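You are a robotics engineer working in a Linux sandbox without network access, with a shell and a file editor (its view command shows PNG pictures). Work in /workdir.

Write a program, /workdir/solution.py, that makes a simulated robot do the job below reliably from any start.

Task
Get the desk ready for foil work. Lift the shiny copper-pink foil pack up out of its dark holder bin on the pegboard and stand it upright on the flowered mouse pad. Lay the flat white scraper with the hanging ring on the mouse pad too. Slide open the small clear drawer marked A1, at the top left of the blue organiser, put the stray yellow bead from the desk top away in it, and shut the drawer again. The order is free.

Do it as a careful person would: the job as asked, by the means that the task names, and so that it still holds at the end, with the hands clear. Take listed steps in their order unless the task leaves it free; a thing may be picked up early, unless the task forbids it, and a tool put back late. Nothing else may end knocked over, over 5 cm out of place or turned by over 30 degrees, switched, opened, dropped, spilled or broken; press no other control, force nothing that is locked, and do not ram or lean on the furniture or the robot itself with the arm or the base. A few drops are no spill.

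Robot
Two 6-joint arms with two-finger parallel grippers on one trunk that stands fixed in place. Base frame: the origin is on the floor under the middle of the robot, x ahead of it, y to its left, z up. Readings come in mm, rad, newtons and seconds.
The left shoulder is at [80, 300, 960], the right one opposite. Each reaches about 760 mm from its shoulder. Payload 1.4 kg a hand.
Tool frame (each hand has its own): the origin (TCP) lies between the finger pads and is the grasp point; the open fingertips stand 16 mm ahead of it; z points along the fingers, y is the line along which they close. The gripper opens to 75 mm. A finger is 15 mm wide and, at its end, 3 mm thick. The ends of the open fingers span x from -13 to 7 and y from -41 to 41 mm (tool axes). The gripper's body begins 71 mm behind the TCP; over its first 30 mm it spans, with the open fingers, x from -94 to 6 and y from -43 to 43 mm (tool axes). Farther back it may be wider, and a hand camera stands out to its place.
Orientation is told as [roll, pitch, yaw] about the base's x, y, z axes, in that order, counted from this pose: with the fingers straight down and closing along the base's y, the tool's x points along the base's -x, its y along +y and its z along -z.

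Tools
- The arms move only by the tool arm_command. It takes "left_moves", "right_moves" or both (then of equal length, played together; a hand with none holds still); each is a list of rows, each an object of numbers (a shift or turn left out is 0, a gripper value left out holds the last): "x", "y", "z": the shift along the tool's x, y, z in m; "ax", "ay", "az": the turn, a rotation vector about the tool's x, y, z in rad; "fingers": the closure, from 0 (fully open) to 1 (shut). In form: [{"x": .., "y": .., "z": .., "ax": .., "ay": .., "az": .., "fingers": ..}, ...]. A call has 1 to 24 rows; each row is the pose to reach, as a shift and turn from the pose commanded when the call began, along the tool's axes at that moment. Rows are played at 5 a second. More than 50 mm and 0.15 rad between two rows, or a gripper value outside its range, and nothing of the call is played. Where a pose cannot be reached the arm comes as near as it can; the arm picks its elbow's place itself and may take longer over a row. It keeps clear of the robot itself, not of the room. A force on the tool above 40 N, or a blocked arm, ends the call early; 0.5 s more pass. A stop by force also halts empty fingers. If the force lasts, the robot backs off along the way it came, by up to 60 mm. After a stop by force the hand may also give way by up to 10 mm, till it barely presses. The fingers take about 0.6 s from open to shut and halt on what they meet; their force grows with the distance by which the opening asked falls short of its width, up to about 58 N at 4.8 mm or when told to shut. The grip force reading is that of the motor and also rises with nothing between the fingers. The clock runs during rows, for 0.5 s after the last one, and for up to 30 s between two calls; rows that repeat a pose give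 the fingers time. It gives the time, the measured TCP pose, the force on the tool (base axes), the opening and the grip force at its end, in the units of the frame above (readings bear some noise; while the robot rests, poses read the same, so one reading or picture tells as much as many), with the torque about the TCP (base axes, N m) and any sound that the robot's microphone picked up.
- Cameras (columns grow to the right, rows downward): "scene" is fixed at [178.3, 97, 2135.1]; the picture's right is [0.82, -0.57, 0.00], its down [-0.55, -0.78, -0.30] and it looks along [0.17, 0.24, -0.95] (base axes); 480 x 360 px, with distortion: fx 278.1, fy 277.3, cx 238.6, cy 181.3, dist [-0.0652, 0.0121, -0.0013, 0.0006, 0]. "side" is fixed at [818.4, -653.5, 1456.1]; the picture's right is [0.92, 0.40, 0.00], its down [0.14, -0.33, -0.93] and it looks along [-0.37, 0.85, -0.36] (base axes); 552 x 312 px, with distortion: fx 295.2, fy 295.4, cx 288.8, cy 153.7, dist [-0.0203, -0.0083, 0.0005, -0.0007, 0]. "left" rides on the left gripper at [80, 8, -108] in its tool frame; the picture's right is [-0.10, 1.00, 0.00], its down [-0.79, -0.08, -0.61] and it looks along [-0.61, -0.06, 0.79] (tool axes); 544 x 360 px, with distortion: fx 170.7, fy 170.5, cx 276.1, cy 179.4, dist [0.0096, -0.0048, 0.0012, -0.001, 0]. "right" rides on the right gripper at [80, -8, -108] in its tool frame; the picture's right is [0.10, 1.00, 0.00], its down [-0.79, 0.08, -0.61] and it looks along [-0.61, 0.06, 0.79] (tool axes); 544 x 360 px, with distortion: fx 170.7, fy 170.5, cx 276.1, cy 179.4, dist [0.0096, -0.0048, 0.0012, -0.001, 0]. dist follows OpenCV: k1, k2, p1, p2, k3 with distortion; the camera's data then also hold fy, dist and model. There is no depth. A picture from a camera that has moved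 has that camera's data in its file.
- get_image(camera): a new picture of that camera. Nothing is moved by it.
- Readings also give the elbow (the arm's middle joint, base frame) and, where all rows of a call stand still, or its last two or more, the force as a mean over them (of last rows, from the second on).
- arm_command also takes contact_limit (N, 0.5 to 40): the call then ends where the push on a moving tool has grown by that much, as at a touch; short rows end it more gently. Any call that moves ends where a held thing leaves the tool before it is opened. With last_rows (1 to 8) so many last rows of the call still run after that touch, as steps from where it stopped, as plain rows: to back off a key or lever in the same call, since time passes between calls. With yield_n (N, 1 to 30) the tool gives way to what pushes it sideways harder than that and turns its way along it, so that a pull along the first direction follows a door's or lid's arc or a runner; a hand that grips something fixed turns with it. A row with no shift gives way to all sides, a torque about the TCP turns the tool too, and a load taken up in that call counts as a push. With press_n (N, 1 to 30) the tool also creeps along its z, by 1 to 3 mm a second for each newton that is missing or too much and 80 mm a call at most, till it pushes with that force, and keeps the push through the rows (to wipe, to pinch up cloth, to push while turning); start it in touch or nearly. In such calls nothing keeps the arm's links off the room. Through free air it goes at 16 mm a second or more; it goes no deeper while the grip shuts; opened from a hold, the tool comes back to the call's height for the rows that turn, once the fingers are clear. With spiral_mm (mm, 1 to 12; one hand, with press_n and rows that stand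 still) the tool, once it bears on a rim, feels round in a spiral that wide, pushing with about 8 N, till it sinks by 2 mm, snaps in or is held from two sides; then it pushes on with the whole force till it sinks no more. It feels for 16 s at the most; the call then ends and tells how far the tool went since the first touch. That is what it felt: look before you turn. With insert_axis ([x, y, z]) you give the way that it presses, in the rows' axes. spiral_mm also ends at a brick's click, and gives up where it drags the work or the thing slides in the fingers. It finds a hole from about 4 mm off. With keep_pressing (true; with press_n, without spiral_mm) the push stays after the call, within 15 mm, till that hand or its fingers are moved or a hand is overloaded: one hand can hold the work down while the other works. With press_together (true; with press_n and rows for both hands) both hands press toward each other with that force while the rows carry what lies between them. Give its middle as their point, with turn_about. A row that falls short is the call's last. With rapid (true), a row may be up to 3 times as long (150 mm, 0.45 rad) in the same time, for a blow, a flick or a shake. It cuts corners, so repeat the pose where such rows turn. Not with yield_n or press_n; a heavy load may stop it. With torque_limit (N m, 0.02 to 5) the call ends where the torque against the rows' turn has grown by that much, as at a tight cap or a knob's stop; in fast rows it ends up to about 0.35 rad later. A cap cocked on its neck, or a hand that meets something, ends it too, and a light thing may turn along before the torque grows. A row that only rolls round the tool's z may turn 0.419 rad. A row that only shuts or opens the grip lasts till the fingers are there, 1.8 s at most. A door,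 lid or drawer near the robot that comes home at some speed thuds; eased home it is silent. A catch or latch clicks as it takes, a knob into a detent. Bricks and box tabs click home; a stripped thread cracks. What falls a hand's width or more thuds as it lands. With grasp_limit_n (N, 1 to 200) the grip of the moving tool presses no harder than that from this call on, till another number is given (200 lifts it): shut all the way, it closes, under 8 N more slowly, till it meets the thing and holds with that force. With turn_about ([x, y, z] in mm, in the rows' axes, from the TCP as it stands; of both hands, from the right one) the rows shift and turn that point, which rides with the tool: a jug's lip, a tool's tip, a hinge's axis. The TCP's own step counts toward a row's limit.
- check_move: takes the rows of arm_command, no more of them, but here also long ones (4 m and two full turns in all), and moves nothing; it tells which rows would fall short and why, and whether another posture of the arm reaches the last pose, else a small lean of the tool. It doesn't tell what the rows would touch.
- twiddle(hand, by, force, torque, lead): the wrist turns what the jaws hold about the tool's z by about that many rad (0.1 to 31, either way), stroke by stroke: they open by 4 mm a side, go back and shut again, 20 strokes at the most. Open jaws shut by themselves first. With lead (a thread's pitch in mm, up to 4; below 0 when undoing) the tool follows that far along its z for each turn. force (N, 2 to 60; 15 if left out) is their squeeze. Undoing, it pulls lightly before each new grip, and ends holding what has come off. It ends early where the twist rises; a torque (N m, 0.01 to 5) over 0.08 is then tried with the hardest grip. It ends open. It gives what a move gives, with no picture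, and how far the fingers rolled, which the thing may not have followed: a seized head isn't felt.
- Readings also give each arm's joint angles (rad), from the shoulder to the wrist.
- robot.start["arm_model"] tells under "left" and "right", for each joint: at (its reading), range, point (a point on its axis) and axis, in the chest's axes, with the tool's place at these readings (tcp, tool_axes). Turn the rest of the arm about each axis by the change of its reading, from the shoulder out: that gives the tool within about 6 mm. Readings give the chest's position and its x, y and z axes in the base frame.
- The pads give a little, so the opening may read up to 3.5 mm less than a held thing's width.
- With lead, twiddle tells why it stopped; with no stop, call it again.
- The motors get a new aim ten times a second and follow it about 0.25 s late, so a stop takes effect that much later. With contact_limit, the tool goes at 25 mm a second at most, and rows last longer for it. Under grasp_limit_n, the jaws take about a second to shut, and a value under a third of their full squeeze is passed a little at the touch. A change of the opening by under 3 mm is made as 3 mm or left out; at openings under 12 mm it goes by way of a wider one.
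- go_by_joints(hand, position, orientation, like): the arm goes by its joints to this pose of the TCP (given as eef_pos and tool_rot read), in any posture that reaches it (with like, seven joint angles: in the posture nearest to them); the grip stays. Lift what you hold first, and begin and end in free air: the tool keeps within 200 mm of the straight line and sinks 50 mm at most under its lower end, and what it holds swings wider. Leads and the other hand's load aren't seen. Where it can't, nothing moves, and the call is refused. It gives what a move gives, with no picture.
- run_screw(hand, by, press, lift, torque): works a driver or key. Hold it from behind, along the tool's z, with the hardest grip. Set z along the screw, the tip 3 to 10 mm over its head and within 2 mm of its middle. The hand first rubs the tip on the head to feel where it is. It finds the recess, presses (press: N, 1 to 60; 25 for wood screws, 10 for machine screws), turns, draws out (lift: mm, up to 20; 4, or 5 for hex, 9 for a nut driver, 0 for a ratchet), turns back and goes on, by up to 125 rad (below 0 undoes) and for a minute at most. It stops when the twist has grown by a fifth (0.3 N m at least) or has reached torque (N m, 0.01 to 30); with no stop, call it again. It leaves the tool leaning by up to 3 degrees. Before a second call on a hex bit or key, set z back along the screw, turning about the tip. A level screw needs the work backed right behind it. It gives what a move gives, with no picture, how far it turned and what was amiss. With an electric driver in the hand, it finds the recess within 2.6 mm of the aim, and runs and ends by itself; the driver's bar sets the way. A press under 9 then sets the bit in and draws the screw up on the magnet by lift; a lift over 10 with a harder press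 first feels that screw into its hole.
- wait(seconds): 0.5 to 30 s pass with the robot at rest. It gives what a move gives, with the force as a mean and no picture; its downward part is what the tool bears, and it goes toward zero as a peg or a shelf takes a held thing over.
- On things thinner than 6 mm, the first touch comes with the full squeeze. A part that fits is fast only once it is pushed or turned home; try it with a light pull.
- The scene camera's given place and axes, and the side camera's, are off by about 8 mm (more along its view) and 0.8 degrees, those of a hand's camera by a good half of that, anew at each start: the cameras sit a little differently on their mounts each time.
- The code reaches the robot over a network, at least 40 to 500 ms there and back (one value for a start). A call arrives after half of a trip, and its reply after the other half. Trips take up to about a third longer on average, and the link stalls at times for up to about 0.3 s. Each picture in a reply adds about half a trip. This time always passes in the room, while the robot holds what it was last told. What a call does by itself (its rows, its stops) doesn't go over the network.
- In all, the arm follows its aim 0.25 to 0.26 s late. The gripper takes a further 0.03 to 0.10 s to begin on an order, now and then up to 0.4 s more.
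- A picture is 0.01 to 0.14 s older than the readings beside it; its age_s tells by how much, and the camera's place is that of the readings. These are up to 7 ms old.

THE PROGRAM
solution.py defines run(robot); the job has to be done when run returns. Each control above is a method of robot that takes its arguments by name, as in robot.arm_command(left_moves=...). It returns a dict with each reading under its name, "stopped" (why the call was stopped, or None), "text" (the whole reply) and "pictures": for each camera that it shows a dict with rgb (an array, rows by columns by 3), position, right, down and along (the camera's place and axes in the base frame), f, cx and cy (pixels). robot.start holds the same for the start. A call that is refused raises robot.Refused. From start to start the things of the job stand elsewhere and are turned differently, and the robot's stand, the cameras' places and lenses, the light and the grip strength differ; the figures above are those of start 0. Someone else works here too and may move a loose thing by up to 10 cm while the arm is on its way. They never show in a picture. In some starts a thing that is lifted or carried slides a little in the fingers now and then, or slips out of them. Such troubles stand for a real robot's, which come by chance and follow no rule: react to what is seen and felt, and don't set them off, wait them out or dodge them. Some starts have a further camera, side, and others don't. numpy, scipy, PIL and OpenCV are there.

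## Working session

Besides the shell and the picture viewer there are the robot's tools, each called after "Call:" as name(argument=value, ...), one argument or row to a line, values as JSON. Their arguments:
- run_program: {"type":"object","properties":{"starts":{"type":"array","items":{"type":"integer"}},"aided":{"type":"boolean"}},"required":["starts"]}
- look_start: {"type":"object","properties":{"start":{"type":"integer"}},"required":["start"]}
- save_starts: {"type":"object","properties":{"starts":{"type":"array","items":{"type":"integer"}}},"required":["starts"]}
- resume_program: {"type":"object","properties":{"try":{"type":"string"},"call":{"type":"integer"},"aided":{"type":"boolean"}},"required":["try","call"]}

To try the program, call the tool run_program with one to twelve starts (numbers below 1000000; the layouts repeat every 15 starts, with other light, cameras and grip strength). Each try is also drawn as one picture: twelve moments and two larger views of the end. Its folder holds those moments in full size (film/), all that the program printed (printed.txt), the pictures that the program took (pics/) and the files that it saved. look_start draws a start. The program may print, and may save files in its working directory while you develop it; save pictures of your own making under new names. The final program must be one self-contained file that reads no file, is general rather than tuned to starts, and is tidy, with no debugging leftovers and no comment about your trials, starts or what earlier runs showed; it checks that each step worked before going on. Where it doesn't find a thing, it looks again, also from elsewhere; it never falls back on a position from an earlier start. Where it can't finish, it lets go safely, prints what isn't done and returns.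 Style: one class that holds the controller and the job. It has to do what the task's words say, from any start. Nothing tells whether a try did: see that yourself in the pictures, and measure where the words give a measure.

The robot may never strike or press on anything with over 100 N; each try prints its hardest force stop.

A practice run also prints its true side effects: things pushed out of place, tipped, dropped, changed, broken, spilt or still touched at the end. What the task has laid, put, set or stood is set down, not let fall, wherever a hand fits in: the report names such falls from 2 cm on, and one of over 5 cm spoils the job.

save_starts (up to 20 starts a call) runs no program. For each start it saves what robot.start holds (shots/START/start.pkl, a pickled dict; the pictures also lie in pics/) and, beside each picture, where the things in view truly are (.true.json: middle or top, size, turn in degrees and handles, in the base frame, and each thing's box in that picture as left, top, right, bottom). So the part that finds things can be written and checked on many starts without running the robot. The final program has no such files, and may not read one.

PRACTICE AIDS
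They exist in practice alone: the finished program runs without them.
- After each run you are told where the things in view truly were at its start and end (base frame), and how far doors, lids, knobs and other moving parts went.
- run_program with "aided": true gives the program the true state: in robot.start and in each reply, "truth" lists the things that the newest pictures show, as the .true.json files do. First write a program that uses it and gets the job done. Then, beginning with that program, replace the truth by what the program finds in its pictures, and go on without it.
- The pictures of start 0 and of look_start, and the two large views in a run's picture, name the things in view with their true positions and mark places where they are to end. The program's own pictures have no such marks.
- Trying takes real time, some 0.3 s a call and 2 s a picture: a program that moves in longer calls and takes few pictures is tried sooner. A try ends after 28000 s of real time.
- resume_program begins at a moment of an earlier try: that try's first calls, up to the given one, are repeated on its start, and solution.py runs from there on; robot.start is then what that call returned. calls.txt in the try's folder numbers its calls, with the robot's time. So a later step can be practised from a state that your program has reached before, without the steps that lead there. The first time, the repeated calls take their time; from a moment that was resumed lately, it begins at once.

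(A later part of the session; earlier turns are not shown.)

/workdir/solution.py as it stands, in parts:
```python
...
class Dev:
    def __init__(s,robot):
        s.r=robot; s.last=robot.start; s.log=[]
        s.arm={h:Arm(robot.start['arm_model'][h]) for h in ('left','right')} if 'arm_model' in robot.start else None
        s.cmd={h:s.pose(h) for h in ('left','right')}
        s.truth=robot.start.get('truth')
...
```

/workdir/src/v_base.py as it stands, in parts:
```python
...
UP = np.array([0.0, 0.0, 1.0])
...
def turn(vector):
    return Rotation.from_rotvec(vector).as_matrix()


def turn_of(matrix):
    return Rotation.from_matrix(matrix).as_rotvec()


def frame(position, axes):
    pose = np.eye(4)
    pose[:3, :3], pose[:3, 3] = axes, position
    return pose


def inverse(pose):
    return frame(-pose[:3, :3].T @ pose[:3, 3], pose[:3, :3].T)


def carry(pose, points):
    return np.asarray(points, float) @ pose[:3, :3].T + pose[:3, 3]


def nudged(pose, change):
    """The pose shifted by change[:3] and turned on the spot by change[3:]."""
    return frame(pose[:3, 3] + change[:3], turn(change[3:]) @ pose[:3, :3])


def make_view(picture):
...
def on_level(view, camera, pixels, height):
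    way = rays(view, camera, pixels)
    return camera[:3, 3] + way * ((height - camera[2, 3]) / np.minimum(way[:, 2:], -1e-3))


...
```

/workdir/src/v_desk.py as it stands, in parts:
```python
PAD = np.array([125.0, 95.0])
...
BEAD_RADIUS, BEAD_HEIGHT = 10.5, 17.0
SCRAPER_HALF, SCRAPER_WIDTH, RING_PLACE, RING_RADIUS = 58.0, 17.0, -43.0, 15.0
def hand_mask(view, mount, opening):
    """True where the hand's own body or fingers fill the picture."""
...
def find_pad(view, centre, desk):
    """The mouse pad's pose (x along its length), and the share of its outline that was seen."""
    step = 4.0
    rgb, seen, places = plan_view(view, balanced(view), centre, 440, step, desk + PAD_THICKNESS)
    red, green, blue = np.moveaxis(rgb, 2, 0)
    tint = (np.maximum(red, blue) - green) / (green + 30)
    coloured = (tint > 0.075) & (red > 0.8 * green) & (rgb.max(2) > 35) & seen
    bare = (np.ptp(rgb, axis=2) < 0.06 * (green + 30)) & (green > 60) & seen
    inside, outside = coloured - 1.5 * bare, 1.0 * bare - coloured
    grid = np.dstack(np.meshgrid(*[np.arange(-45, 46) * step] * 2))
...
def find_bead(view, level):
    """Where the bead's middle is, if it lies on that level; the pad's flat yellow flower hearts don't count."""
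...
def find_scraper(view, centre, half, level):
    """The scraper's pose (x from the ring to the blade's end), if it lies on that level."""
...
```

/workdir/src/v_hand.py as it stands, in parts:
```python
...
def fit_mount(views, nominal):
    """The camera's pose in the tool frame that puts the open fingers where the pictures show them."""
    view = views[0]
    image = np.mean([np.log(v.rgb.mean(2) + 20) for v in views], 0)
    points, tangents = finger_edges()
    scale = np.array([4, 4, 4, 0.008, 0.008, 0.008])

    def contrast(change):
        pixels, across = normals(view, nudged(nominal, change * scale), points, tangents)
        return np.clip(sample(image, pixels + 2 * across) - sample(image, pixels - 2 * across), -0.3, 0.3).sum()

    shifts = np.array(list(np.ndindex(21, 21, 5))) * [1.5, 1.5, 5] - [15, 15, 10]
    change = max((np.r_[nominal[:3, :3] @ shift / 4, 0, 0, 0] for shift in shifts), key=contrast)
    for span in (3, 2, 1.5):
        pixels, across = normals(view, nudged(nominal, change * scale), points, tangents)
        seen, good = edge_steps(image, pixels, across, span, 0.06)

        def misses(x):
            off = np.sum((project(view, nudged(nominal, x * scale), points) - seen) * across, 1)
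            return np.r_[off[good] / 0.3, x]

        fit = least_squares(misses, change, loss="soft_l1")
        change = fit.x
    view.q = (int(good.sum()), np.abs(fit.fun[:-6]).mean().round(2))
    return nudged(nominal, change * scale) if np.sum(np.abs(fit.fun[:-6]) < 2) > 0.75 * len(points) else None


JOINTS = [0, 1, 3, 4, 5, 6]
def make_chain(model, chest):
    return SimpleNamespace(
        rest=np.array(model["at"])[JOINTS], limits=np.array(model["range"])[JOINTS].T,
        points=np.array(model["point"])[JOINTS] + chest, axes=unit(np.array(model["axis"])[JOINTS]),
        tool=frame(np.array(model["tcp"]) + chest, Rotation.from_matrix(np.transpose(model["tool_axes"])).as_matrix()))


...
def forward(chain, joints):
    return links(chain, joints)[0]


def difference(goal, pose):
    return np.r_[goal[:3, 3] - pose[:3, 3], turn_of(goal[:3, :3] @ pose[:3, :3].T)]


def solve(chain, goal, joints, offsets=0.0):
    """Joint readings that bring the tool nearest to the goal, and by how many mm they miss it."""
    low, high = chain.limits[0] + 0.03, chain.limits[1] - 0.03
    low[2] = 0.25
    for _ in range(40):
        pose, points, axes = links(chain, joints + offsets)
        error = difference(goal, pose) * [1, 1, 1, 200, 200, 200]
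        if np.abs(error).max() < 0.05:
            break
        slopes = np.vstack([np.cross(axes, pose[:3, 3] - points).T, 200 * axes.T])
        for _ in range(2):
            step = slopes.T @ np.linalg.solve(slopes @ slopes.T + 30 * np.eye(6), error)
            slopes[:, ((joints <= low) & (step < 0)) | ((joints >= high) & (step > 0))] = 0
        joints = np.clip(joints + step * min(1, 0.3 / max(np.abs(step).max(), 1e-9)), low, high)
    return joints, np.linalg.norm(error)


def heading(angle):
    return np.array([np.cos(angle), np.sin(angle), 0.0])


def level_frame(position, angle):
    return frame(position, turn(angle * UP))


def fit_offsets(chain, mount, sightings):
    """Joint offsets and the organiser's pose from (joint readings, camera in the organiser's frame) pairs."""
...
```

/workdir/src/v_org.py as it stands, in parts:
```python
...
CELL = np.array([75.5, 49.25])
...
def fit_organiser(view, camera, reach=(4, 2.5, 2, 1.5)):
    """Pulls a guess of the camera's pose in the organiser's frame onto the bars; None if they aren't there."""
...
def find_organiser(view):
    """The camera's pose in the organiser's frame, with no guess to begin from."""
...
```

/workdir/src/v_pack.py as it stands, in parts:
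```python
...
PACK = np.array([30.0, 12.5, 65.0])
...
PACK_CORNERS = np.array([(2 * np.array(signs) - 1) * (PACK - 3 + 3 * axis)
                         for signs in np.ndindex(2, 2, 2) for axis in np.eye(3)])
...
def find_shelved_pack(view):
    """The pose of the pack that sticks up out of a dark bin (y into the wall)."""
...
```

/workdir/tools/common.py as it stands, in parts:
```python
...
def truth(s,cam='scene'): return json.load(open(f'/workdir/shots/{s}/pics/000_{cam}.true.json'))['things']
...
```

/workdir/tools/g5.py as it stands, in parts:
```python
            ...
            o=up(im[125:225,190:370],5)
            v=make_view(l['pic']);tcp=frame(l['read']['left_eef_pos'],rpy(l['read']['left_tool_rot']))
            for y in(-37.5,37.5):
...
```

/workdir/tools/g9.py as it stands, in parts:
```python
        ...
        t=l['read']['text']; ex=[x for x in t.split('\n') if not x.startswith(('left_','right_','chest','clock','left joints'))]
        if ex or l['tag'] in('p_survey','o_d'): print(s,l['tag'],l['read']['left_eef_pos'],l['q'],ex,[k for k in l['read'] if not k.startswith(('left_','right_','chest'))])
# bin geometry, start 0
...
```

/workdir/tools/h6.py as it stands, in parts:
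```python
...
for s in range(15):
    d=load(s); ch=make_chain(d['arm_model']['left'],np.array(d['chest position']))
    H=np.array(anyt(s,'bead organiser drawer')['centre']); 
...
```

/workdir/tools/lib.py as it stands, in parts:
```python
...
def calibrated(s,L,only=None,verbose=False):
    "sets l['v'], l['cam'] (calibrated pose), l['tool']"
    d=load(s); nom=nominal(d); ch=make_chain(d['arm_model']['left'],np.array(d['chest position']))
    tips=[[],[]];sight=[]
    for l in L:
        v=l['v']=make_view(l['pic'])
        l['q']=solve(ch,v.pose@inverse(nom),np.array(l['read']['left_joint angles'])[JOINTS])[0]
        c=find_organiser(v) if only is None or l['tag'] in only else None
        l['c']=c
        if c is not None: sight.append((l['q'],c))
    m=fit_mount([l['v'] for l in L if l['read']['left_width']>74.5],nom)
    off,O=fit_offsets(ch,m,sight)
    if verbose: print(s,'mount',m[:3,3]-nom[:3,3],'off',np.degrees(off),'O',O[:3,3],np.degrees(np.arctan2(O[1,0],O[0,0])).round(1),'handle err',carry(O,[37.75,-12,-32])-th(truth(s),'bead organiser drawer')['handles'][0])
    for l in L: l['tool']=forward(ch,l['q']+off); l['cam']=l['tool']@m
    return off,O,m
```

```bash
cd /workdir; cat > src/w_job.py <<'E'


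# Drawer A1 in the organiser's frame: its tab, its pull, and how high the organiser's top row lies over the desk.
TAB, TAB_WIDTH, TAB_LENGTH = np.array([37.75, -2.0, -32.5]), 21.0, 16.0
DRAWER_FLOOR, DRAWER_PULL, ORGANISER_HEIGHT = -44.0, 90.0, 206.0
FULL_OPENING = 75.0


def hand(position, yaw, pitch, roll=0.0):
    """A tool pose whose fingers lean from straight down by pitch toward the heading yaw (degrees)."""
    spin = Rotation.from_euler("ZY", [yaw, -pitch], degrees=True).as_matrix()
    return frame(position, spin @ np.diag([-1.0, 1, -1]) @ turn(np.radians(roll) * UP))


def yaw_of(direction):
    return np.degrees(np.arctan2(direction[1], direction[0]))


def shifted(pose, shift):
    return frame(pose[:3, 3] + shift, pose[:3, :3])


def line(start, end, step):
    """Poses from after the start up to the end, at most step mm and a like turn apart."""
    change = difference(end, start)
    count = int(max(np.linalg.norm(change[:3]) / step, np.linalg.norm(change[3:]) / min(0.12, step / 150))) + 1
    return [nudged(start, change * (k + 1) / count) for k in range(count)]


def hand_points(opening):
    """Points on the outside of the fingers, the gripper's body and the hand camera (tool frame)."""
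    finger = [(7, 0, 16), (7, 3, 16), (-4, 0, 16), (-4, 3, 16), (-15, 5, 4), (7, 7, -9), (-31, 10, -17), (7, 17, -34)]
    finger = np.array(finger, float) + [0, opening / 2, 0]
    body = [(x, y, z) for x in (6, -44, -94) for y in (-50, 0, 50) for z in (-68, -105)]
    wrist = [(x, y, z) for x in (-5, -85) for y in (-40, 40) for z in (-150, -200)]
    camera = [(x, y, z) for x, z in ((98, -94), (112, -113), (64, -122)) for y in (-15, 31)]
    return np.vstack([finger, finger * [1, -1, 1], body, wrist, camera])


def gap_to_box(points, pose, low, high):
    local = carry(inverse(pose), points)
    beyond = np.maximum(np.asarray(low) - local, local - np.asarray(high))
    return np.min(np.linalg.norm(np.maximum(beyond, 0), axis=1) + np.minimum(beyond.max(1), 0))


class Trouble(Exception):
    """A step didn't turn out as it should."""


class FoilDesk:
    """Controls the left arm and does the job with it."""

    def __init__(self, robot):
        start = robot.start
        self.robot = robot
        self.chain = make_chain(start["arm_model"]["left"], np.array(start["chest position"]))
        self.offsets = np.zeros(6)
        self.read(start)
        self.aim = self.reading
        self.nominal = self.mount = inverse(self.reading) @ make_view(start["pictures"]["left"]).pose
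        self.sightings = []
        self.organiser = self.desk = self.pad = self.bead = self.scraper = self.pack = None
        self.drawer_out = 0.0

    # Moving

    def read(self, reply):
        axes = Rotation.from_euler("xyz", reply["left_tool_rot"]).as_matrix() @ np.diag([-1.0, 1, -1])
        self.joints = np.array(reply["left_joint angles"])[JOINTS]
        self.opening = reply["left_width"]
        self.take_reading(frame(reply["left_eef_pos"], axes))

    def take_reading(self, pose):
        self.reading = pose
        self.joints = solve(self.chain, pose, self.joints, margin=-0.1)[0]

    @property
    def tool(self):
        """Where the tool truly is, as far as the calibration tells."""
        return forward(self.chain, self.joints + self.offsets)

    def as_read(self, pose):
        return forward(self.chain, solve(self.chain, pose, self.joints, self.offsets)[0])

    def reachable(self, *poses):
        joints = self.chain.rest
        for pose in poses:
            joints, miss = solve(self.chain, pose, joints, self.offsets)
            if miss > 1:
                return False
        return True

    def radial(self, point):
        """The heading from the shoulder to a point, in degrees."""
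        return yaw_of(point - self.chain.points[0])

    def play(self, aims, opening=None, **options):
        """Sends poses in the motors' own terms; False if the arm stopped on the way."""
        for first in range(0, len(aims), 24):
            batch, rows = aims[first:first + 24], []
            for aim in batch:
                step = inverse(self.aim) @ aim
                values = np.r_[step[:3, 3] / 1000, turn_of(step[:3, :3])]
                rows.append(dict(zip(("x", "y", "z", "ax", "ay", "az"), values.tolist())))
                if opening is not None:
                    rows[-1]["fingers"] = float(np.clip(1 - opening / FULL_OPENING, 0, 1))
            reply = self.robot.arm_command(left_moves=rows, **options)
            self.read(reply)
            if reply["stopped"] or "out of reach" in reply["text"]:
                passed = [p for a, b in zip([self.aim] + batch, batch) for p in line(a, b, 1.0)]
                self.aim = min(passed, key=lambda p: np.linalg.norm(difference(p, self.reading)[:3]))
                if np.linalg.norm(difference(self.aim, self.reading)[:3]) > 12:
                    self.aim = self.reading
                return False
            self.aim = batch[-1]
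        return True

    def move(self, *poses, step=30.0, **options):
        """Goes through the poses in straight lines."""
        aims = [self.aim]
        for pose in poses:
            aims += line(aims[-1], self.as_read(pose), step)
        return self.play(aims[1:] + aims[-1:], **options)

    def go(self, *poses, **options):
        if not self.move(*poses, **options):
            raise Trouble("the arm was stopped on its way")

    def settle(self, goal, tolerance=1.5, most=13.0):
        """Leads the command beyond the goal until the soft joints have brought the tool there."""
        wanted = self.as_read(goal)
        for _ in range(14):
            error = difference(wanted, self.reading)
            size = np.linalg.norm(error[:3])
            if size < tolerance:
                return True
            lead = difference(self.aim, wanted) + error * np.repeat([max(0.8, 2 / size), 0.4], 3)
            lead[:3] *= min(1, most / np.linalg.norm(lead[:3]))
            lead[3:] = np.clip(lead[3:], -0.025, 0.025)
            if not self.play(line(self.aim, nudged(wanted, lead), 20.0)):
                break
        return False

    def lower(self, goal, slack):
        """Goes down gently to where the goal is expected to bear on something; True at a touch within slack of it."""
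        for limit in (6, 8, 11, 14):
            before = self.tool[2, 3]
            if self.move(shifted(goal, -(slack + 14) * UP), step=3.0, contact_limit=limit):
                return False
            height = self.tool[2, 3] - goal[2, 3]
            if height < slack and (height < 1.5 or before - self.tool[2, 3] < 1.5):
                return True
        return False

    def fingers(self, opening, force=200):
        self.play([self.aim] * 4, opening=opening, grasp_limit_n=force)

    def holds(self, width):
        return width - 5 < self.opening < width + 4

    def clearance(self, pose, opening):
        """How far the hand at that pose stays from the back of the desk and what stands out before it."""
        points = carry(pose, hand_points(opening))
        gaps = [-TAB_LENGTH - carry(inverse(self.organiser), points)[:, 1].max()]
        if self.drawer_out > 3:
            low = (0, -self.drawer_out - TAB_LENGTH, -CELL[1])
            gaps.append(gap_to_box(points, self.organiser, low, (CELL[0], 0, 0)))
        if self.pack is not None:
            gaps.append(gap_to_box(points, self.pack, -PACK, PACK))
        return min(gaps)

    def route(self, goal):
        """The shortest of a few ways to the goal that stays in reach and clear of things; None without one."""
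        start, back = self.tool, -self.organiser[:3, 1]
        least = min(25, *(self.clearance(pose, self.opening) - 4 for pose in (start, goal)))
        ways = [[goal]]
        for away, rise in ((0, 50), (50, 0), (50, 50), (0, 120), (100, 0), (100, 80), (50, 150), (160, 40)):
            first, last = (shifted(pose, away * back + rise * UP) for pose in (start, goal))
            ways += [[first, goal], [last, goal], [first, last, goal]]
        for way in ways:
            poses = [p for a, b in zip([start] + way, way) for p in line(a, b, 20.0)]
            if min(self.clearance(p, self.opening) for p in poses) >= least and self.reachable(*poses[::-3]):
                return way
        return None

    def travel(self, goal, **options):
        way = self.route(goal)
        if way is None:
            raise Trouble("there is no free way for the arm")
        self.go(*way, **options)
        self.aim = nudged(self.aim, 0.2 * difference(self.reading, self.aim))

    # Seeing

    def look(self):
        view = make_view(self.robot.get_image(camera="left")["pictures"]["left"])
        self.take_reading(view.pose @ inverse(self.nominal))
        view.pose = self.tool @ self.mount
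        view.hidden = hand_mask(view, self.mount, self.opening)
        return view

    def sight_organiser(self, view):
        """Corrects the calibration, and the organiser's place as seen from here; False if it isn't in sight."""
        guess = inverse(self.organiser) @ view.pose
        camera = fit_organiser(view, guess)
        if camera is None:
            camera = find_organiser(view)
        if camera is None or np.linalg.norm(camera[:3, 3] - guess[:3, 3]) > 25:
            return False
        tab = carry(view.pose @ inverse(camera), TAB)
        self.organiser = shifted(self.organiser, tab - carry(self.organiser, TAB))
        return True

    def fit_calibration(self):
        places = [carry(forward(self.chain, q) @ self.mount @ inverse(c), TAB) for q, c in self.sightings]
        middle = min(places, key=lambda place: np.linalg.norm(np.array(places) - place, axis=1).sum())
        agreed = [s for s, place in zip(self.sightings, places) if np.linalg.norm(place - middle) < 42]
        self.offsets, self.organiser = fit_offsets(self.chain, self.mount, agreed)
        self.desk = self.organiser[2, 3] - ORGANISER_HEIGHT
        return len(agreed)

    def calibrate(self):
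        """Finds the organiser, and learns from several views of its grid how the readings differ from the truth."""
        shoulder, views = self.chain.points[0] * [1, 1, 0], []

        def take_view():
            views.append(self.look())
            camera = find_organiser(views[-1])
            if camera is not None:
                self.sightings.append((self.joints, camera))

        for place, yaw, pitch in (((260, -70, 1000), 10, 45), ((220, -130, 980), 0, 55), ((200, 0, 1020), -20, 50),
                                  ((200, -100, 1000), 35, 55), ((180, -200, 960), -10, 60)):
            self.go(hand(shoulder + place, yaw, pitch), opening=FULL_OPENING)
            take_view()
            if len(self.sightings) == 2:
                break
        if not self.sightings:
            raise Trouble("the blue organiser isn't in sight")
        self.fit_calibration()
        for place, yaw, pitch, roll in (((110, -190, -10), 65, 35, 0), ((150, -150, -50), 50, 50, 0),
                                        ((60, -140, -40), 75, 80, 0), ((60, -140, -40), 75, 75, -75),
                                        ((20, -170, -20), 95, 65, 45), ((38, -160, -10), 90, 45, 0)):
            pose = self.organiser @ hand(place, yaw, pitch, roll)
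            if self.route(pose) is not None:
                self.travel(pose)
                take_view()
        mount = fit_mount(views, self.nominal)
        self.mount = self.nominal if mount is None else mount
        if self.fit_calibration() < 3:
            raise Trouble("the blue organiser wasn't seen well enough")

    def desk_views(self):
        """Poses from which the camera looks over the desk before the robot."""
        shoulder = self.chain.points[0] * [1, 1, 0]
        for yaw, reach, height, pitch in ((-15, 250, 240, 20), (-45, 330, 220, 30), (10, 220, 190, 10),
                                          (-60, 430, 200, 35), (-30, 400, 180, 25), (35, 250, 220, 15),
                                          (-50, 260, 200, 0)):
            yield hand(shoulder + reach * heading(np.radians(yaw)) + (self.desk + height) * UP, yaw, pitch)

    def search(self, finder, poses):
        """What the finder makes of the first view that shows its thing; None if none does."""
        for pose in poses:
            if self.route(pose) is not None:
                self.travel(pose)
                found = finder(self.look())
                if found is not None:
                    return found
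        return None

    def view_of(self, point):
        """A pose that shows the desk around a point."""
        yaw = self.radial(point)
        poses = [hand(point - back * heading(np.radians(yaw)) + 170 * UP, yaw, 25) for back in range(90, 330, 30)]
        return next((p for p in poses if self.reachable(p) and self.clearance(p, self.opening) > 25), poses[-1])

    def locate(self, name, finder, last_seen):
        poses = [] if last_seen is None else [self.view_of(last_seen[:3, 3])]
        found = self.search(finder, poses + list(self.desk_views()))
        if found is None:
            raise Trouble(f"the {name} isn't in sight")
        return found

    def spot_ahead(self, view):
        """The point of the desk that the part of the picture before the fingers is centred on."""
        return on_level(view, view.pose, [(view.lens[0, 2], view.lens[1, 2] - 30)], self.desk)[0]

    def see_pad(self, view):
        return find_pad(view, self.spot_ahead(view), self.desk)

    def see_bead(self, view):
        middle = find_bead(view, self.desk)
        return None if middle is None else level_frame(middle, 0.0)

    def see_scraper(self, view):
        half = min(340, 60 + 0.9 * (view.pose[2, 3] - self.desk))
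        return find_scraper(view, self.spot_ahead(view), half, self.desk)

    # Picking things off the desk

    def free_grasp(self, grasps, opening, others):
        """The first of the grasps that is in reach and leaves room for the hand."""
        for grasp in grasps:
            above = shifted(grasp, 50 * UP)
            points = carry(grasp, hand_points(opening))
            if (min(self.clearance(pose, opening) for pose in (grasp, above)) > 14
                    and all(gap_to_box(points, pose, -half, half) > 6 for pose, half in others if pose is not None)
                    and self.reachable(grasp, above)):
                return grasp
        raise Trouble("there is no room to grasp")

    def at_desk(self, point, yaw, pitch):
        """The pose with the fingertips on the desk and their pads about that point."""
        pose = hand(np.zeros(3), yaw, pitch)
        pad, lowest = carry(pose, (1, 0, 10)), carry(pose, hand_points(0)[:4])[:, 2].min()
        return shifted(pose, np.array([point[0] - pad[0], point[1] - pad[1], self.desk - lowest]))

    def pick(self, name, thing, finder, choose, width):
        """Grasps a low thing and lifts it; gives its pose in the tool frame."""
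        opening = width + 26
        self.fingers(FULL_OPENING)
        for _ in range(6):
            grasp = choose(thing, opening)
            self.travel(shifted(grasp, 50 * UP))
            seen = finder(self.look())
            if seen is None:
                thing = self.locate(name, finder, thing)
                continue
            moved, thing = np.linalg.norm(seen[:2, 3] - thing[:2, 3]), seen
            if moved < 12:
                break
        else:
            raise Trouble(f"the {name} doesn't stay in place")
        grasp = choose(thing, opening)
        self.travel(shifted(grasp, 26 * UP), opening=opening)
        self.settle(shifted(grasp, 26 * UP), 3)
        if not self.lower(grasp, 8):
            raise Trouble(f"the fingers didn't reach the desk beside the {name}")
        self.desk += self.tool[2, 3] - grasp[2, 3]
        seen = finder(self.look())
        thing = thing if seen is None else seen
        grasp = self.at_desk(thing[:3, 3], *self.angles_of(grasp))
        if np.linalg.norm(difference(grasp, self.tool)[:3]) > 14:
            raise Trouble(f"the {name} isn't between the fingers")
        self.settle(shifted(grasp, UP), 2)
        held = inverse(self.tool) @ thing
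        self.fingers(0, 25)
        if not self.holds(width):
            raise Trouble(f"the fingers missed the {name}")
        self.go(shifted(self.tool, 45 * UP), step=12.0)
        if not self.holds(width):
            raise Trouble(f"the {name} slipped out")
        held[1, 3] = 0
        return held

    @staticmethod
    def angles_of(pose):
        ahead = np.cross(pose[:3, 1], UP)
        return yaw_of(ahead), np.degrees(np.arctan2(pose[:3, 2] @ ahead, -pose[2, 2]))

    # The drawer and the bead

    def at_tab(self, out, depth=4.0):
        """The pose with the fingertips that far from the drawer's front, on both sides of its tab."""
        pose = hand(np.zeros(3), 90, 65)
        tips = TAB + [0, -out - depth, -2]
        return self.organiser @ shifted(pose, tips - carry(pose, (0, 0, 16)))

    def face_drawer(self):
        self.travel(self.at_tab(self.drawer_out, 55), opening=44)
        if not self.sight_organiser(self.look()):
            raise Trouble("the organiser's front isn't in sight")

    def open_drawer(self):
        self.face_drawer()
        out = self.drawer_out
        self.go(self.at_tab(out, 22), step=12.0)
        self.settle(self.at_tab(out, 22), 2)
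        self.sight_organiser(self.look())
        self.go(self.at_tab(out, 6), step=4.0)
        self.settle(self.at_tab(out))
        self.fingers(0)
        self.look()
        if not self.holds(TAB_WIDTH):
            raise Trouble("the fingers missed the drawer's tab")
        start = self.tool
        goal = shifted(start, (out - DRAWER_PULL) * self.organiser[:3, 1])
        self.move(goal, step=6.0)
        self.settle(goal, 4, 25)
        self.drawer_out = out + (start[:3, 3] - self.tool[:3, 3]) @ self.organiser[:3, 1]
        self.look()
        self.fingers(44)
        self.go(self.at_tab(self.drawer_out, 45), step=10.0)
        self.look()

    def shut_drawer(self):
        self.face_drawer()
        self.go(self.at_tab(self.drawer_out, 20), step=10.0, opening=38)
        self.settle(self.at_tab(self.drawer_out, 20), 2.5)
        self.go(self.at_tab(20, 0), step=6.0)
        self.settle(self.at_tab(15, 0), 3, 25)
        self.move(self.at_tab(0, -10), step=2.5)
        self.drawer_out = 0.0
        self.go(self.at_tab(0, 55), step=10.0)
        self.look()

    def bead_grasp(self, bead, opening):
        point = bead[:3, 3]
        yaw = self.radial(point)
        grasps = [self.at_desk(point, yaw + swing, pitch)
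                  for pitch in (15, 30, 45) for swing in (0, -25, 25, -50, 50, -75, 75, -100, 100)]
        return self.free_grasp(grasps, opening, [(self.scraper, np.array([SCRAPER_HALF, RING_RADIUS, 5]))])

    def put_bead_in_drawer(self):
        self.bead = self.locate("bead", self.see_bead, self.bead)
        held = self.pick("bead", self.bead, self.see_bead, self.bead_grasp, 2 * BEAD_RADIUS)
        self.look()

        def over_floor(height):
            pose = hand(np.zeros(3), 90, 40)
            middle = np.array([TAB[0], -0.38 * self.drawer_out, DRAWER_FLOOR + BEAD_RADIUS + 1 + height])
            return self.organiser @ shifted(pose, middle - carry(pose, held[:3, 3]))

        self.travel(shifted(over_floor(85), -25 * self.organiser[:3, 1]))
        self.sight_organiser(self.look())
        self.go(over_floor(45), step=12.0)
        self.settle(over_floor(45), 2)
        self.look()
        self.go(over_floor(10), step=4.0)
        self.settle(over_floor(5), 2)
        self.look()
        self.fingers(self.opening + 9)
        self.go(shifted(over_floor(75), -10 * self.organiser[:3, 1]), step=8.0)
        self.look()

    # The scraper

    def scraper_places(self, held):
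        """Tool poses that lay the scraper on the pad, the best first."""
        places = []
        for x, y, angles in ((-72, 0, (90, 270)), (72, 0, (90, 270)), (0, -45, (0, 180)), (0, 45, (0, 180)),
                             (-45, -45, (0, 180)), (45, 45, (0, 180)), (45, -45, (0, 180)), (-45, 45, (0, 180))):
            for angle in angles:
                for swing in (0, -20, 20):
                    pose = self.pad @ level_frame((x, y, 4), np.radians(angle + swing)) @ inverse(held)
                    yaw, point = self.angles_of(pose)[0], pose[:3, 3]
                    askew = abs((yaw - self.radial(point) + 180) % 360 - 180)
                    places.append((askew + 2 * abs(swing) + 50 * bool(x * y), pose))
        for _, pose in sorted(places, key=lambda place: place[0]):
            farther = shifted(pose, 15 * heading(np.radians(self.radial(pose[:3, 3]))))
            if self.clearance(pose, 50) > 20 and self.reachable(farther, shifted(pose, 50 * UP)):
                yield pose

    def scraper_grasp(self, scraper, opening):
        point, yaw = carry(scraper, (-2, 0, 0)), yaw_of(scraper[:3, 0])
        yaws = sorted((yaw, yaw + 180), key=lambda a: -np.cos(np.radians(a - self.radial(point))))
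        grasps = (self.at_desk(point, a, pitch) for a in yaws for pitch in (25, 35, 45))
        grasps = (g for g in grasps if next(self.scraper_places(inverse(g) @ scraper), None) is not None)
        return self.free_grasp(grasps, opening, [(self.bead, np.full(3, BEAD_RADIUS))])

    def lay_scraper(self):
        self.pad = self.locate("mouse pad", self.see_pad, self.pad)
        self.scraper = self.locate("scraper", self.see_scraper, self.scraper)
        held = self.pick("scraper", self.scraper, self.see_scraper, self.scraper_grasp, SCRAPER_WIDTH)
        self.look()
        self.pad = self.locate("mouse pad", self.see_pad, self.pad)
        place = next(self.scraper_places(held), None)
        if place is None:
            raise Trouble("the mouse pad is out of reach")
        self.travel(shifted(place, 45 * UP))
        self.look()
        self.go(shifted(place, 20 * UP), step=10.0)
        self.settle(shifted(place, 20 * UP), 4)
        self.lower(place, 8)
        self.fingers(45)
        self.scraper = place @ held
        self.go(shifted(self.tool, 50 * UP), step=12.0)
        self.look()

    # The foil pack

    def pegboard_views(self):
        shoulder = self.chain.points[0]
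        for yaw, rise in ((35, 290), (60, 290), (10, 290), (45, 200), (45, 370), (85, 290)):
            yield hand(shoulder + 210 * heading(np.radians(yaw)) + rise * UP, yaw + 5, 85)

    def at_pack(self, pack, pitch, back=0.0):
        """The pose that holds the upright pack across its width near its top, or stands back from that."""
        return hand(carry(pack, (0, -3 - back, PACK[2] - 17)), yaw_of(pack[:3, 1]), pitch)

    def way_out(self, pack, grasp):
        """Poses that lean the pack away from the ledge above it, lift it over the bin's rim and bring it forward."""
        poses = []
        for rise, lean, forward_by in ((2, 4, 1), (20, 6.5, 3), (42, 10, 6), (64, 15, 10), (68, 15, 40), (66, 8, 95)):
            foot = frame((0, -PACK[1] - forward_by, rise - PACK[2]), turn([np.radians(lean), 0, 0]))
            poses.append(pack @ shifted(foot, foot[:3, :3] @ [0, PACK[1], PACK[2]]) @ inverse(pack) @ grasp)
        return poses

    def take_pack(self):
        self.fingers(FULL_OPENING)
        pack = self.search(find_shelved_pack, self.pegboard_views())
        if pack is None:
            raise Trouble("the foil pack isn't in sight")
        for back in (150, 90, 45):
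            self.go(self.at_pack(pack, 85, back), step=20.0)
            seen = find_shelved_pack(self.look())
            if seen is None:
                raise Trouble("the foil pack was lost from sight")
            pack = seen
        for pitch in range(70, 90, 2):
            grasp = self.at_pack(pack, pitch)
            if self.reachable(self.at_pack(pack, pitch, -14), *self.way_out(pack, grasp)):
                break
        else:
            raise Trouble("the foil pack is out of reach")
        self.go(self.at_pack(pack, pitch, 40), step=10.0)
        self.settle(self.at_pack(pack, pitch, 40), 2)
        self.look()
        self.go(self.at_pack(pack, pitch, 6), step=5.0)
        self.settle(grasp, 2)
        self.look()
        held = inverse(self.tool) @ pack
        self.fingers(0, 12)
        self.look()
        if not self.holds(2 * PACK[0]):
            raise Trouble("the fingers missed the foil pack")
        for pose in self.way_out(pack, grasp):
            self.go(pose, step=5.0)
            self.look()
        return held

    def pack_place(self, held):
        best = None
        for x, y, swing in np.ndindex(7, 5, 5):
            spot = np.array([25.0 * x - 75, 22.0 * y - 44, PACK[2]])
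            point = carry(self.pad, spot)
            pack = level_frame(point, np.radians(self.radial(point) - 90 + 20 * (swing - 2)))
            pose = pack @ inverse(held)
            foot = carry(pack, PACK_CORNERS)
            room = np.min(PAD - np.abs(carry(inverse(self.pad), foot)[:, :2]))
            if self.scraper is not None:
                half = np.array([SCRAPER_HALF, RING_RADIUS, 5])
                room = min(room, gap_to_box(foot, self.scraper, -half, half),
                           gap_to_box(carry(pose, hand_points(60)), self.scraper, -half, half) + 15)
            score = min(room, 50) - 3 * abs(swing - 2)
            if (best is None or score > best[0]) and self.reachable(pose, shifted(pose, 50 * UP)):
                best = score, pose
        return best[1]

    def stand_pack(self):
        held = self.take_pack()
        place = self.pack_place(held)
        yaw, pitch = self.angles_of(place)
        shoulder = self.chain.points[0]
        self.go(hand(shoulder + 300 * heading(np.radians(15)) + 280 * UP, 15, pitch))
        self.look()
        self.travel(shifted(place, 60 * UP))
        self.look()
        self.go(shifted(place, 20 * UP), step=10.0)
        self.settle(shifted(place, 20 * UP), 3)
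        self.look()
        self.lower(place, 12)
        self.look()
        self.fingers(FULL_OPENING)
        self.look()
        ahead = heading(np.radians(yaw))
        self.go(shifted(self.tool, 12 * UP - 35 * ahead), shifted(self.tool, 50 * UP - 90 * ahead), step=8.0)
        self.pack = place @ held
        self.look()

    def run(self):
        self.calibrate()
        self.travel(next(self.desk_views()))
        view = self.look()
        self.pad, self.bead, self.scraper = self.see_pad(view), self.see_bead(view), self.see_scraper(view)
        self.open_drawer()
        self.put_bead_in_drawer()
        self.bead = None
        self.shut_drawer()
        self.lay_scraper()
        self.stand_pack()
        self.travel(self.view_of(self.pad[:3, 3]))
        self.look()


def run(robot):
    FoilDesk(robot).run()
E
python - <<'E'
s=open('/workdir/src/v_hand.py').read()
s=s.replace('''def solve(chain, goal, joints, offsets=0.0):''','''def solve(chain, goal, joints, offsets=0.0, margin=0.03):''')
s=s.replace('''    low, high = chain.limits[0] + 0.03, chain.limits[1] - 0.03
    low[2] = 0.25
''','''    low, high = chain.limits[0] + margin * np.array([1, 1, 7, 1, 1, 1]), chain.limits[1] - margin
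''')
open('/workdir/src/v_hand.py','w').write(s)
E
cat > src/z_dev.py <<'E'


import pickle, traceback, inspect
np.set_printoptions(precision=1, suppress=True, linewidth=170)


def where():
    names = [f.function + ':' + str(f.lineno) for f in inspect.stack()[2:8] if f.function not in ('run', '<module>', 'play', 'look', 'move', 'go', 'settle', 'lower', 'fingers', 'travel') and 'solution' in f.filename]
    return '<'.join(names[:2])


class Spy:
    def __init__(s, robot):
        s.r = robot; s.start = robot.start; s.last = robot.start; s.pic = None; s.truth = None; s.n = 0
    def __getattr__(s, k):
        return getattr(s.r, k)
    def arm_command(s, **k):
        s.n += 1; s.last = s.r.arm_command(**k); return s.last
    def get_image(s, **k):
        s.n += 1; r = s.r.get_image(**k); s.truth = r.get('truth'); return r


class Dev(FoilDesk):
    def __init__(s, robot):
        s.log = []; s.out = open('trace.txt', 'w'); s.quiet = False
        super().__init__(Spy(robot))
    def say(s, *a):
        print(*a, file=s.out, flush=True)
    def play(s, aims, opening=None, **o):
        ok = super().play(aims, opening, **o); r = s.robot.last
        if not s.quiet or not ok:
            s.say(f"#{s.robot.n} t{r['clock']:.0f}", where(), 'at', s.tool[:3, 3], np.round(s.angles_of(s.tool)), 'lag', difference(s.reading, s.aim)[:3], 'F', r['left_contact_force'], 'w', r['left_width'], r['left_grip_force'], o or '', '' if ok else 'STOP ' + (r['stopped'] or r['text'][-200:])[:110], [l for l in r['text'].split('\n') if 'sound' in l or 'heard' in l] or '')
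        return ok
    def settle(s, goal, *a, **k):
        n = s.robot.n; s.quiet = True; ok = super().settle(goal, *a, **k); s.quiet = False; r = s.robot.last
        s.say(f"#{s.robot.n} t{r['clock']:.0f}", where(), 'settle', ok, s.robot.n - n, 'err', difference(s.tool, goal)[:3], 'lead', difference(s.aim, s.reading)[:3], 'F', r['left_contact_force'], 'w', r['left_width'])
        return ok
    def look(s):
        v = super().look()
        s.log.append(dict(tag=where(), rgb=v.rgb.astype(np.uint8), lens=v.lens, dist=v.dist, pose=v.pose, tool=s.tool, mount=s.mount, opening=s.opening, truth=s.robot.truth, joints=s.joints,
                          state={k: x for k, x in s.__dict__.items() if k in ('organiser', 'desk', 'pad', 'bead', 'scraper', 'pack', 'drawer_out', 'offsets', 'held', 'label')}))
        s.say(f'#{s.robot.n} LOOK', len(s.log) - 1, where())
        return v


def run(robot):
    d = Dev(robot)
    try:
        d.run()
    except Exception:
        d.say(traceback.format_exc()); print(traceback.format_exc()[-500:])
    pickle.dump(d.log, open('log.pkl', 'wb'))
E
cat > build.sh <<'E'
#!/bin/bash
cd /workdir/src
if [ "$1" = final ]; then cat v_base.py v_org.py v_hand.py v_desk.py v_pack.py w_job.py > ../solution.py
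else cat v_base.py v_org.py v_hand.py v_desk.py v_pack.py w_job.py z_dev.py > ../solution.py; fi
cd ..; python -m py_compile solution.py && wc -l solution.py
E
chmod +x build.sh; ./build.sh
```

```text
1259 solution.py
```

Call:
run_program(
  starts=[0],
  aided=true,
)

```text
start 0: the program ran to its end; ended at 194 s after 148 calls; force stops 0; side effects: none; picture: runs/005_start0/film.png
truly, at the start (base frame, mm): foil flake pack middle [391.0, 658.0, 1244.0], turned -45.0 degrees; mouse pad middle [480.0, -21.0, 736.0], turned -152.0 degrees; scraper middle [432.0, 220.0, 739.0], turned -45.0 degrees; bead organiser drawer middle [660.0, 283.0, 907.0], slid to 0.0 (shut 0.0, open 101.0); chunky bead middle [354.0, 99.0, 743.0], turned -147.0 degrees; bead organiser top row first drawer top [661.0, 284.0, 897.0], turned -61.0 degrees; two-way radio middle [555.0, 453.0, 872.0], turned -49.0 degrees; two-way radio volume knob middle [515.0, 499.0, 883.0], turned to 0.0 degrees (shut 0.0, open 120.0); two-way radio middle [604.0, 396.0, 872.0], turned -49.0 degrees; two-way radio middle [506.0, 509.0, 872.0], turned -49.0 degrees; two-way radio talk button middle [488.0, 530.0, 837.0], slid to -0.0 (shut 0.0, open 3.0); hand cream tube middle [624.0, 260.0, 1000.0], turned -61.0 degrees; radio charger middle [530.0, 481.0, 757.0], turned -49.0 degrees; two-way radio volume knob middle [465.0, 556.0, 883.0], turned to 0.0 degrees (shut 0.0, open 120.0); bead organiser drawer middle [660.0, 283.0, 858.0], slid to 0.0 (shut 0.0, open 101.0); bead organiser drawer middle [660.0, 283.0, 809.0], slid to 0.0 (shut 0.0, open 101.0)
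truly, at the end (base frame, mm): foil flake pack middle [515.0, -32.0, 803.0], turned -127.0 degrees; mouse pad middle [480.0, -21.0, 736.0], turned -152.0 degrees; scraper middle [421.0, -59.0, 742.0], turned -152.0 degrees; bead organiser drawer middle [659.0, 282.0, 907.0], slid to 1.5 (shut 0.0, open 101.0); chunky bead middle [649.0, 277.0, 907.0], turned -83.0 degrees; bead organiser top row first drawer top [660.0, 283.0, 897.0], turned -61.0 degrees; spray glue can middle [686.0, -325.0, 870.0], turned -45.0 degrees; hand gel bottle middle [693.0, 132.0, 1003.0], turned -45.0 degrees; hand cream tube middle [624.0, 260.0, 1000.0], turned -61.0 degrees; bead tube middle [678.0, 213.0, 857.0], turned 30.0 degrees; bead tube middle [678.0, 213.0, 808.0], turned 28.0 degrees; bead organiser drawer middle [697.0, 216.0, 907.0], slid to 0.0 (shut 0.0, open 101.0); bead organiser drawer middle [697.0, 216.0, 858.0], slid to 0.0 (shut 0.0, open 101.0); bead organiser drawer middle [734.0, 149.0, 907.0], slid to 0.0 (shut 0.0, open 101.0); bead organiser drawer middle [734.0, 149.0, 858.0], slid to 0.0 (shut 0.0, open 101.0); sealed snap tub middle [732.0, -400.0, 834.0], turned -48.0 degrees
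truly, parts that move: bead organiser drawer slides from 0 (shut) to 101 (open) mm: 0 at the start, 0 to 88.1 on the way, 0 at the end; two-way radio volume knob turns from 0 (shut) to 120 (open) degrees: 0 at the start, 0 to 0 on the way, 0 at the end; two-way radio talk button slides from 0 (shut) to 3 (open) mm: -0 at the start, -0 to -0 on the way, -0 at the end; two-way radio volume knob turns from 0 (shut) to 120 (open) degrees: 0 at the start, 0 to 0 on the way, 0 at the end; two-way radio volume knob turns from 0 (shut) to 120 (open) degrees: 0 at the start, 0 to 0 on the way, 0 at the end; two-way radio volume knob turns from 0 (shut) to 120 (open) degrees: 0 at the start, 0 to 0 on the way, 0 at the end; vinyl plotter go button slides from 0 (shut) to 3 (open) mm: -0 at the start, -0 to -0 on the way, -0 at the end; two-way radio volume knob turns from 0 (shut) to 120 (open) degrees: 0 at the start, 0 to 0 on the way, 0 at the end
```

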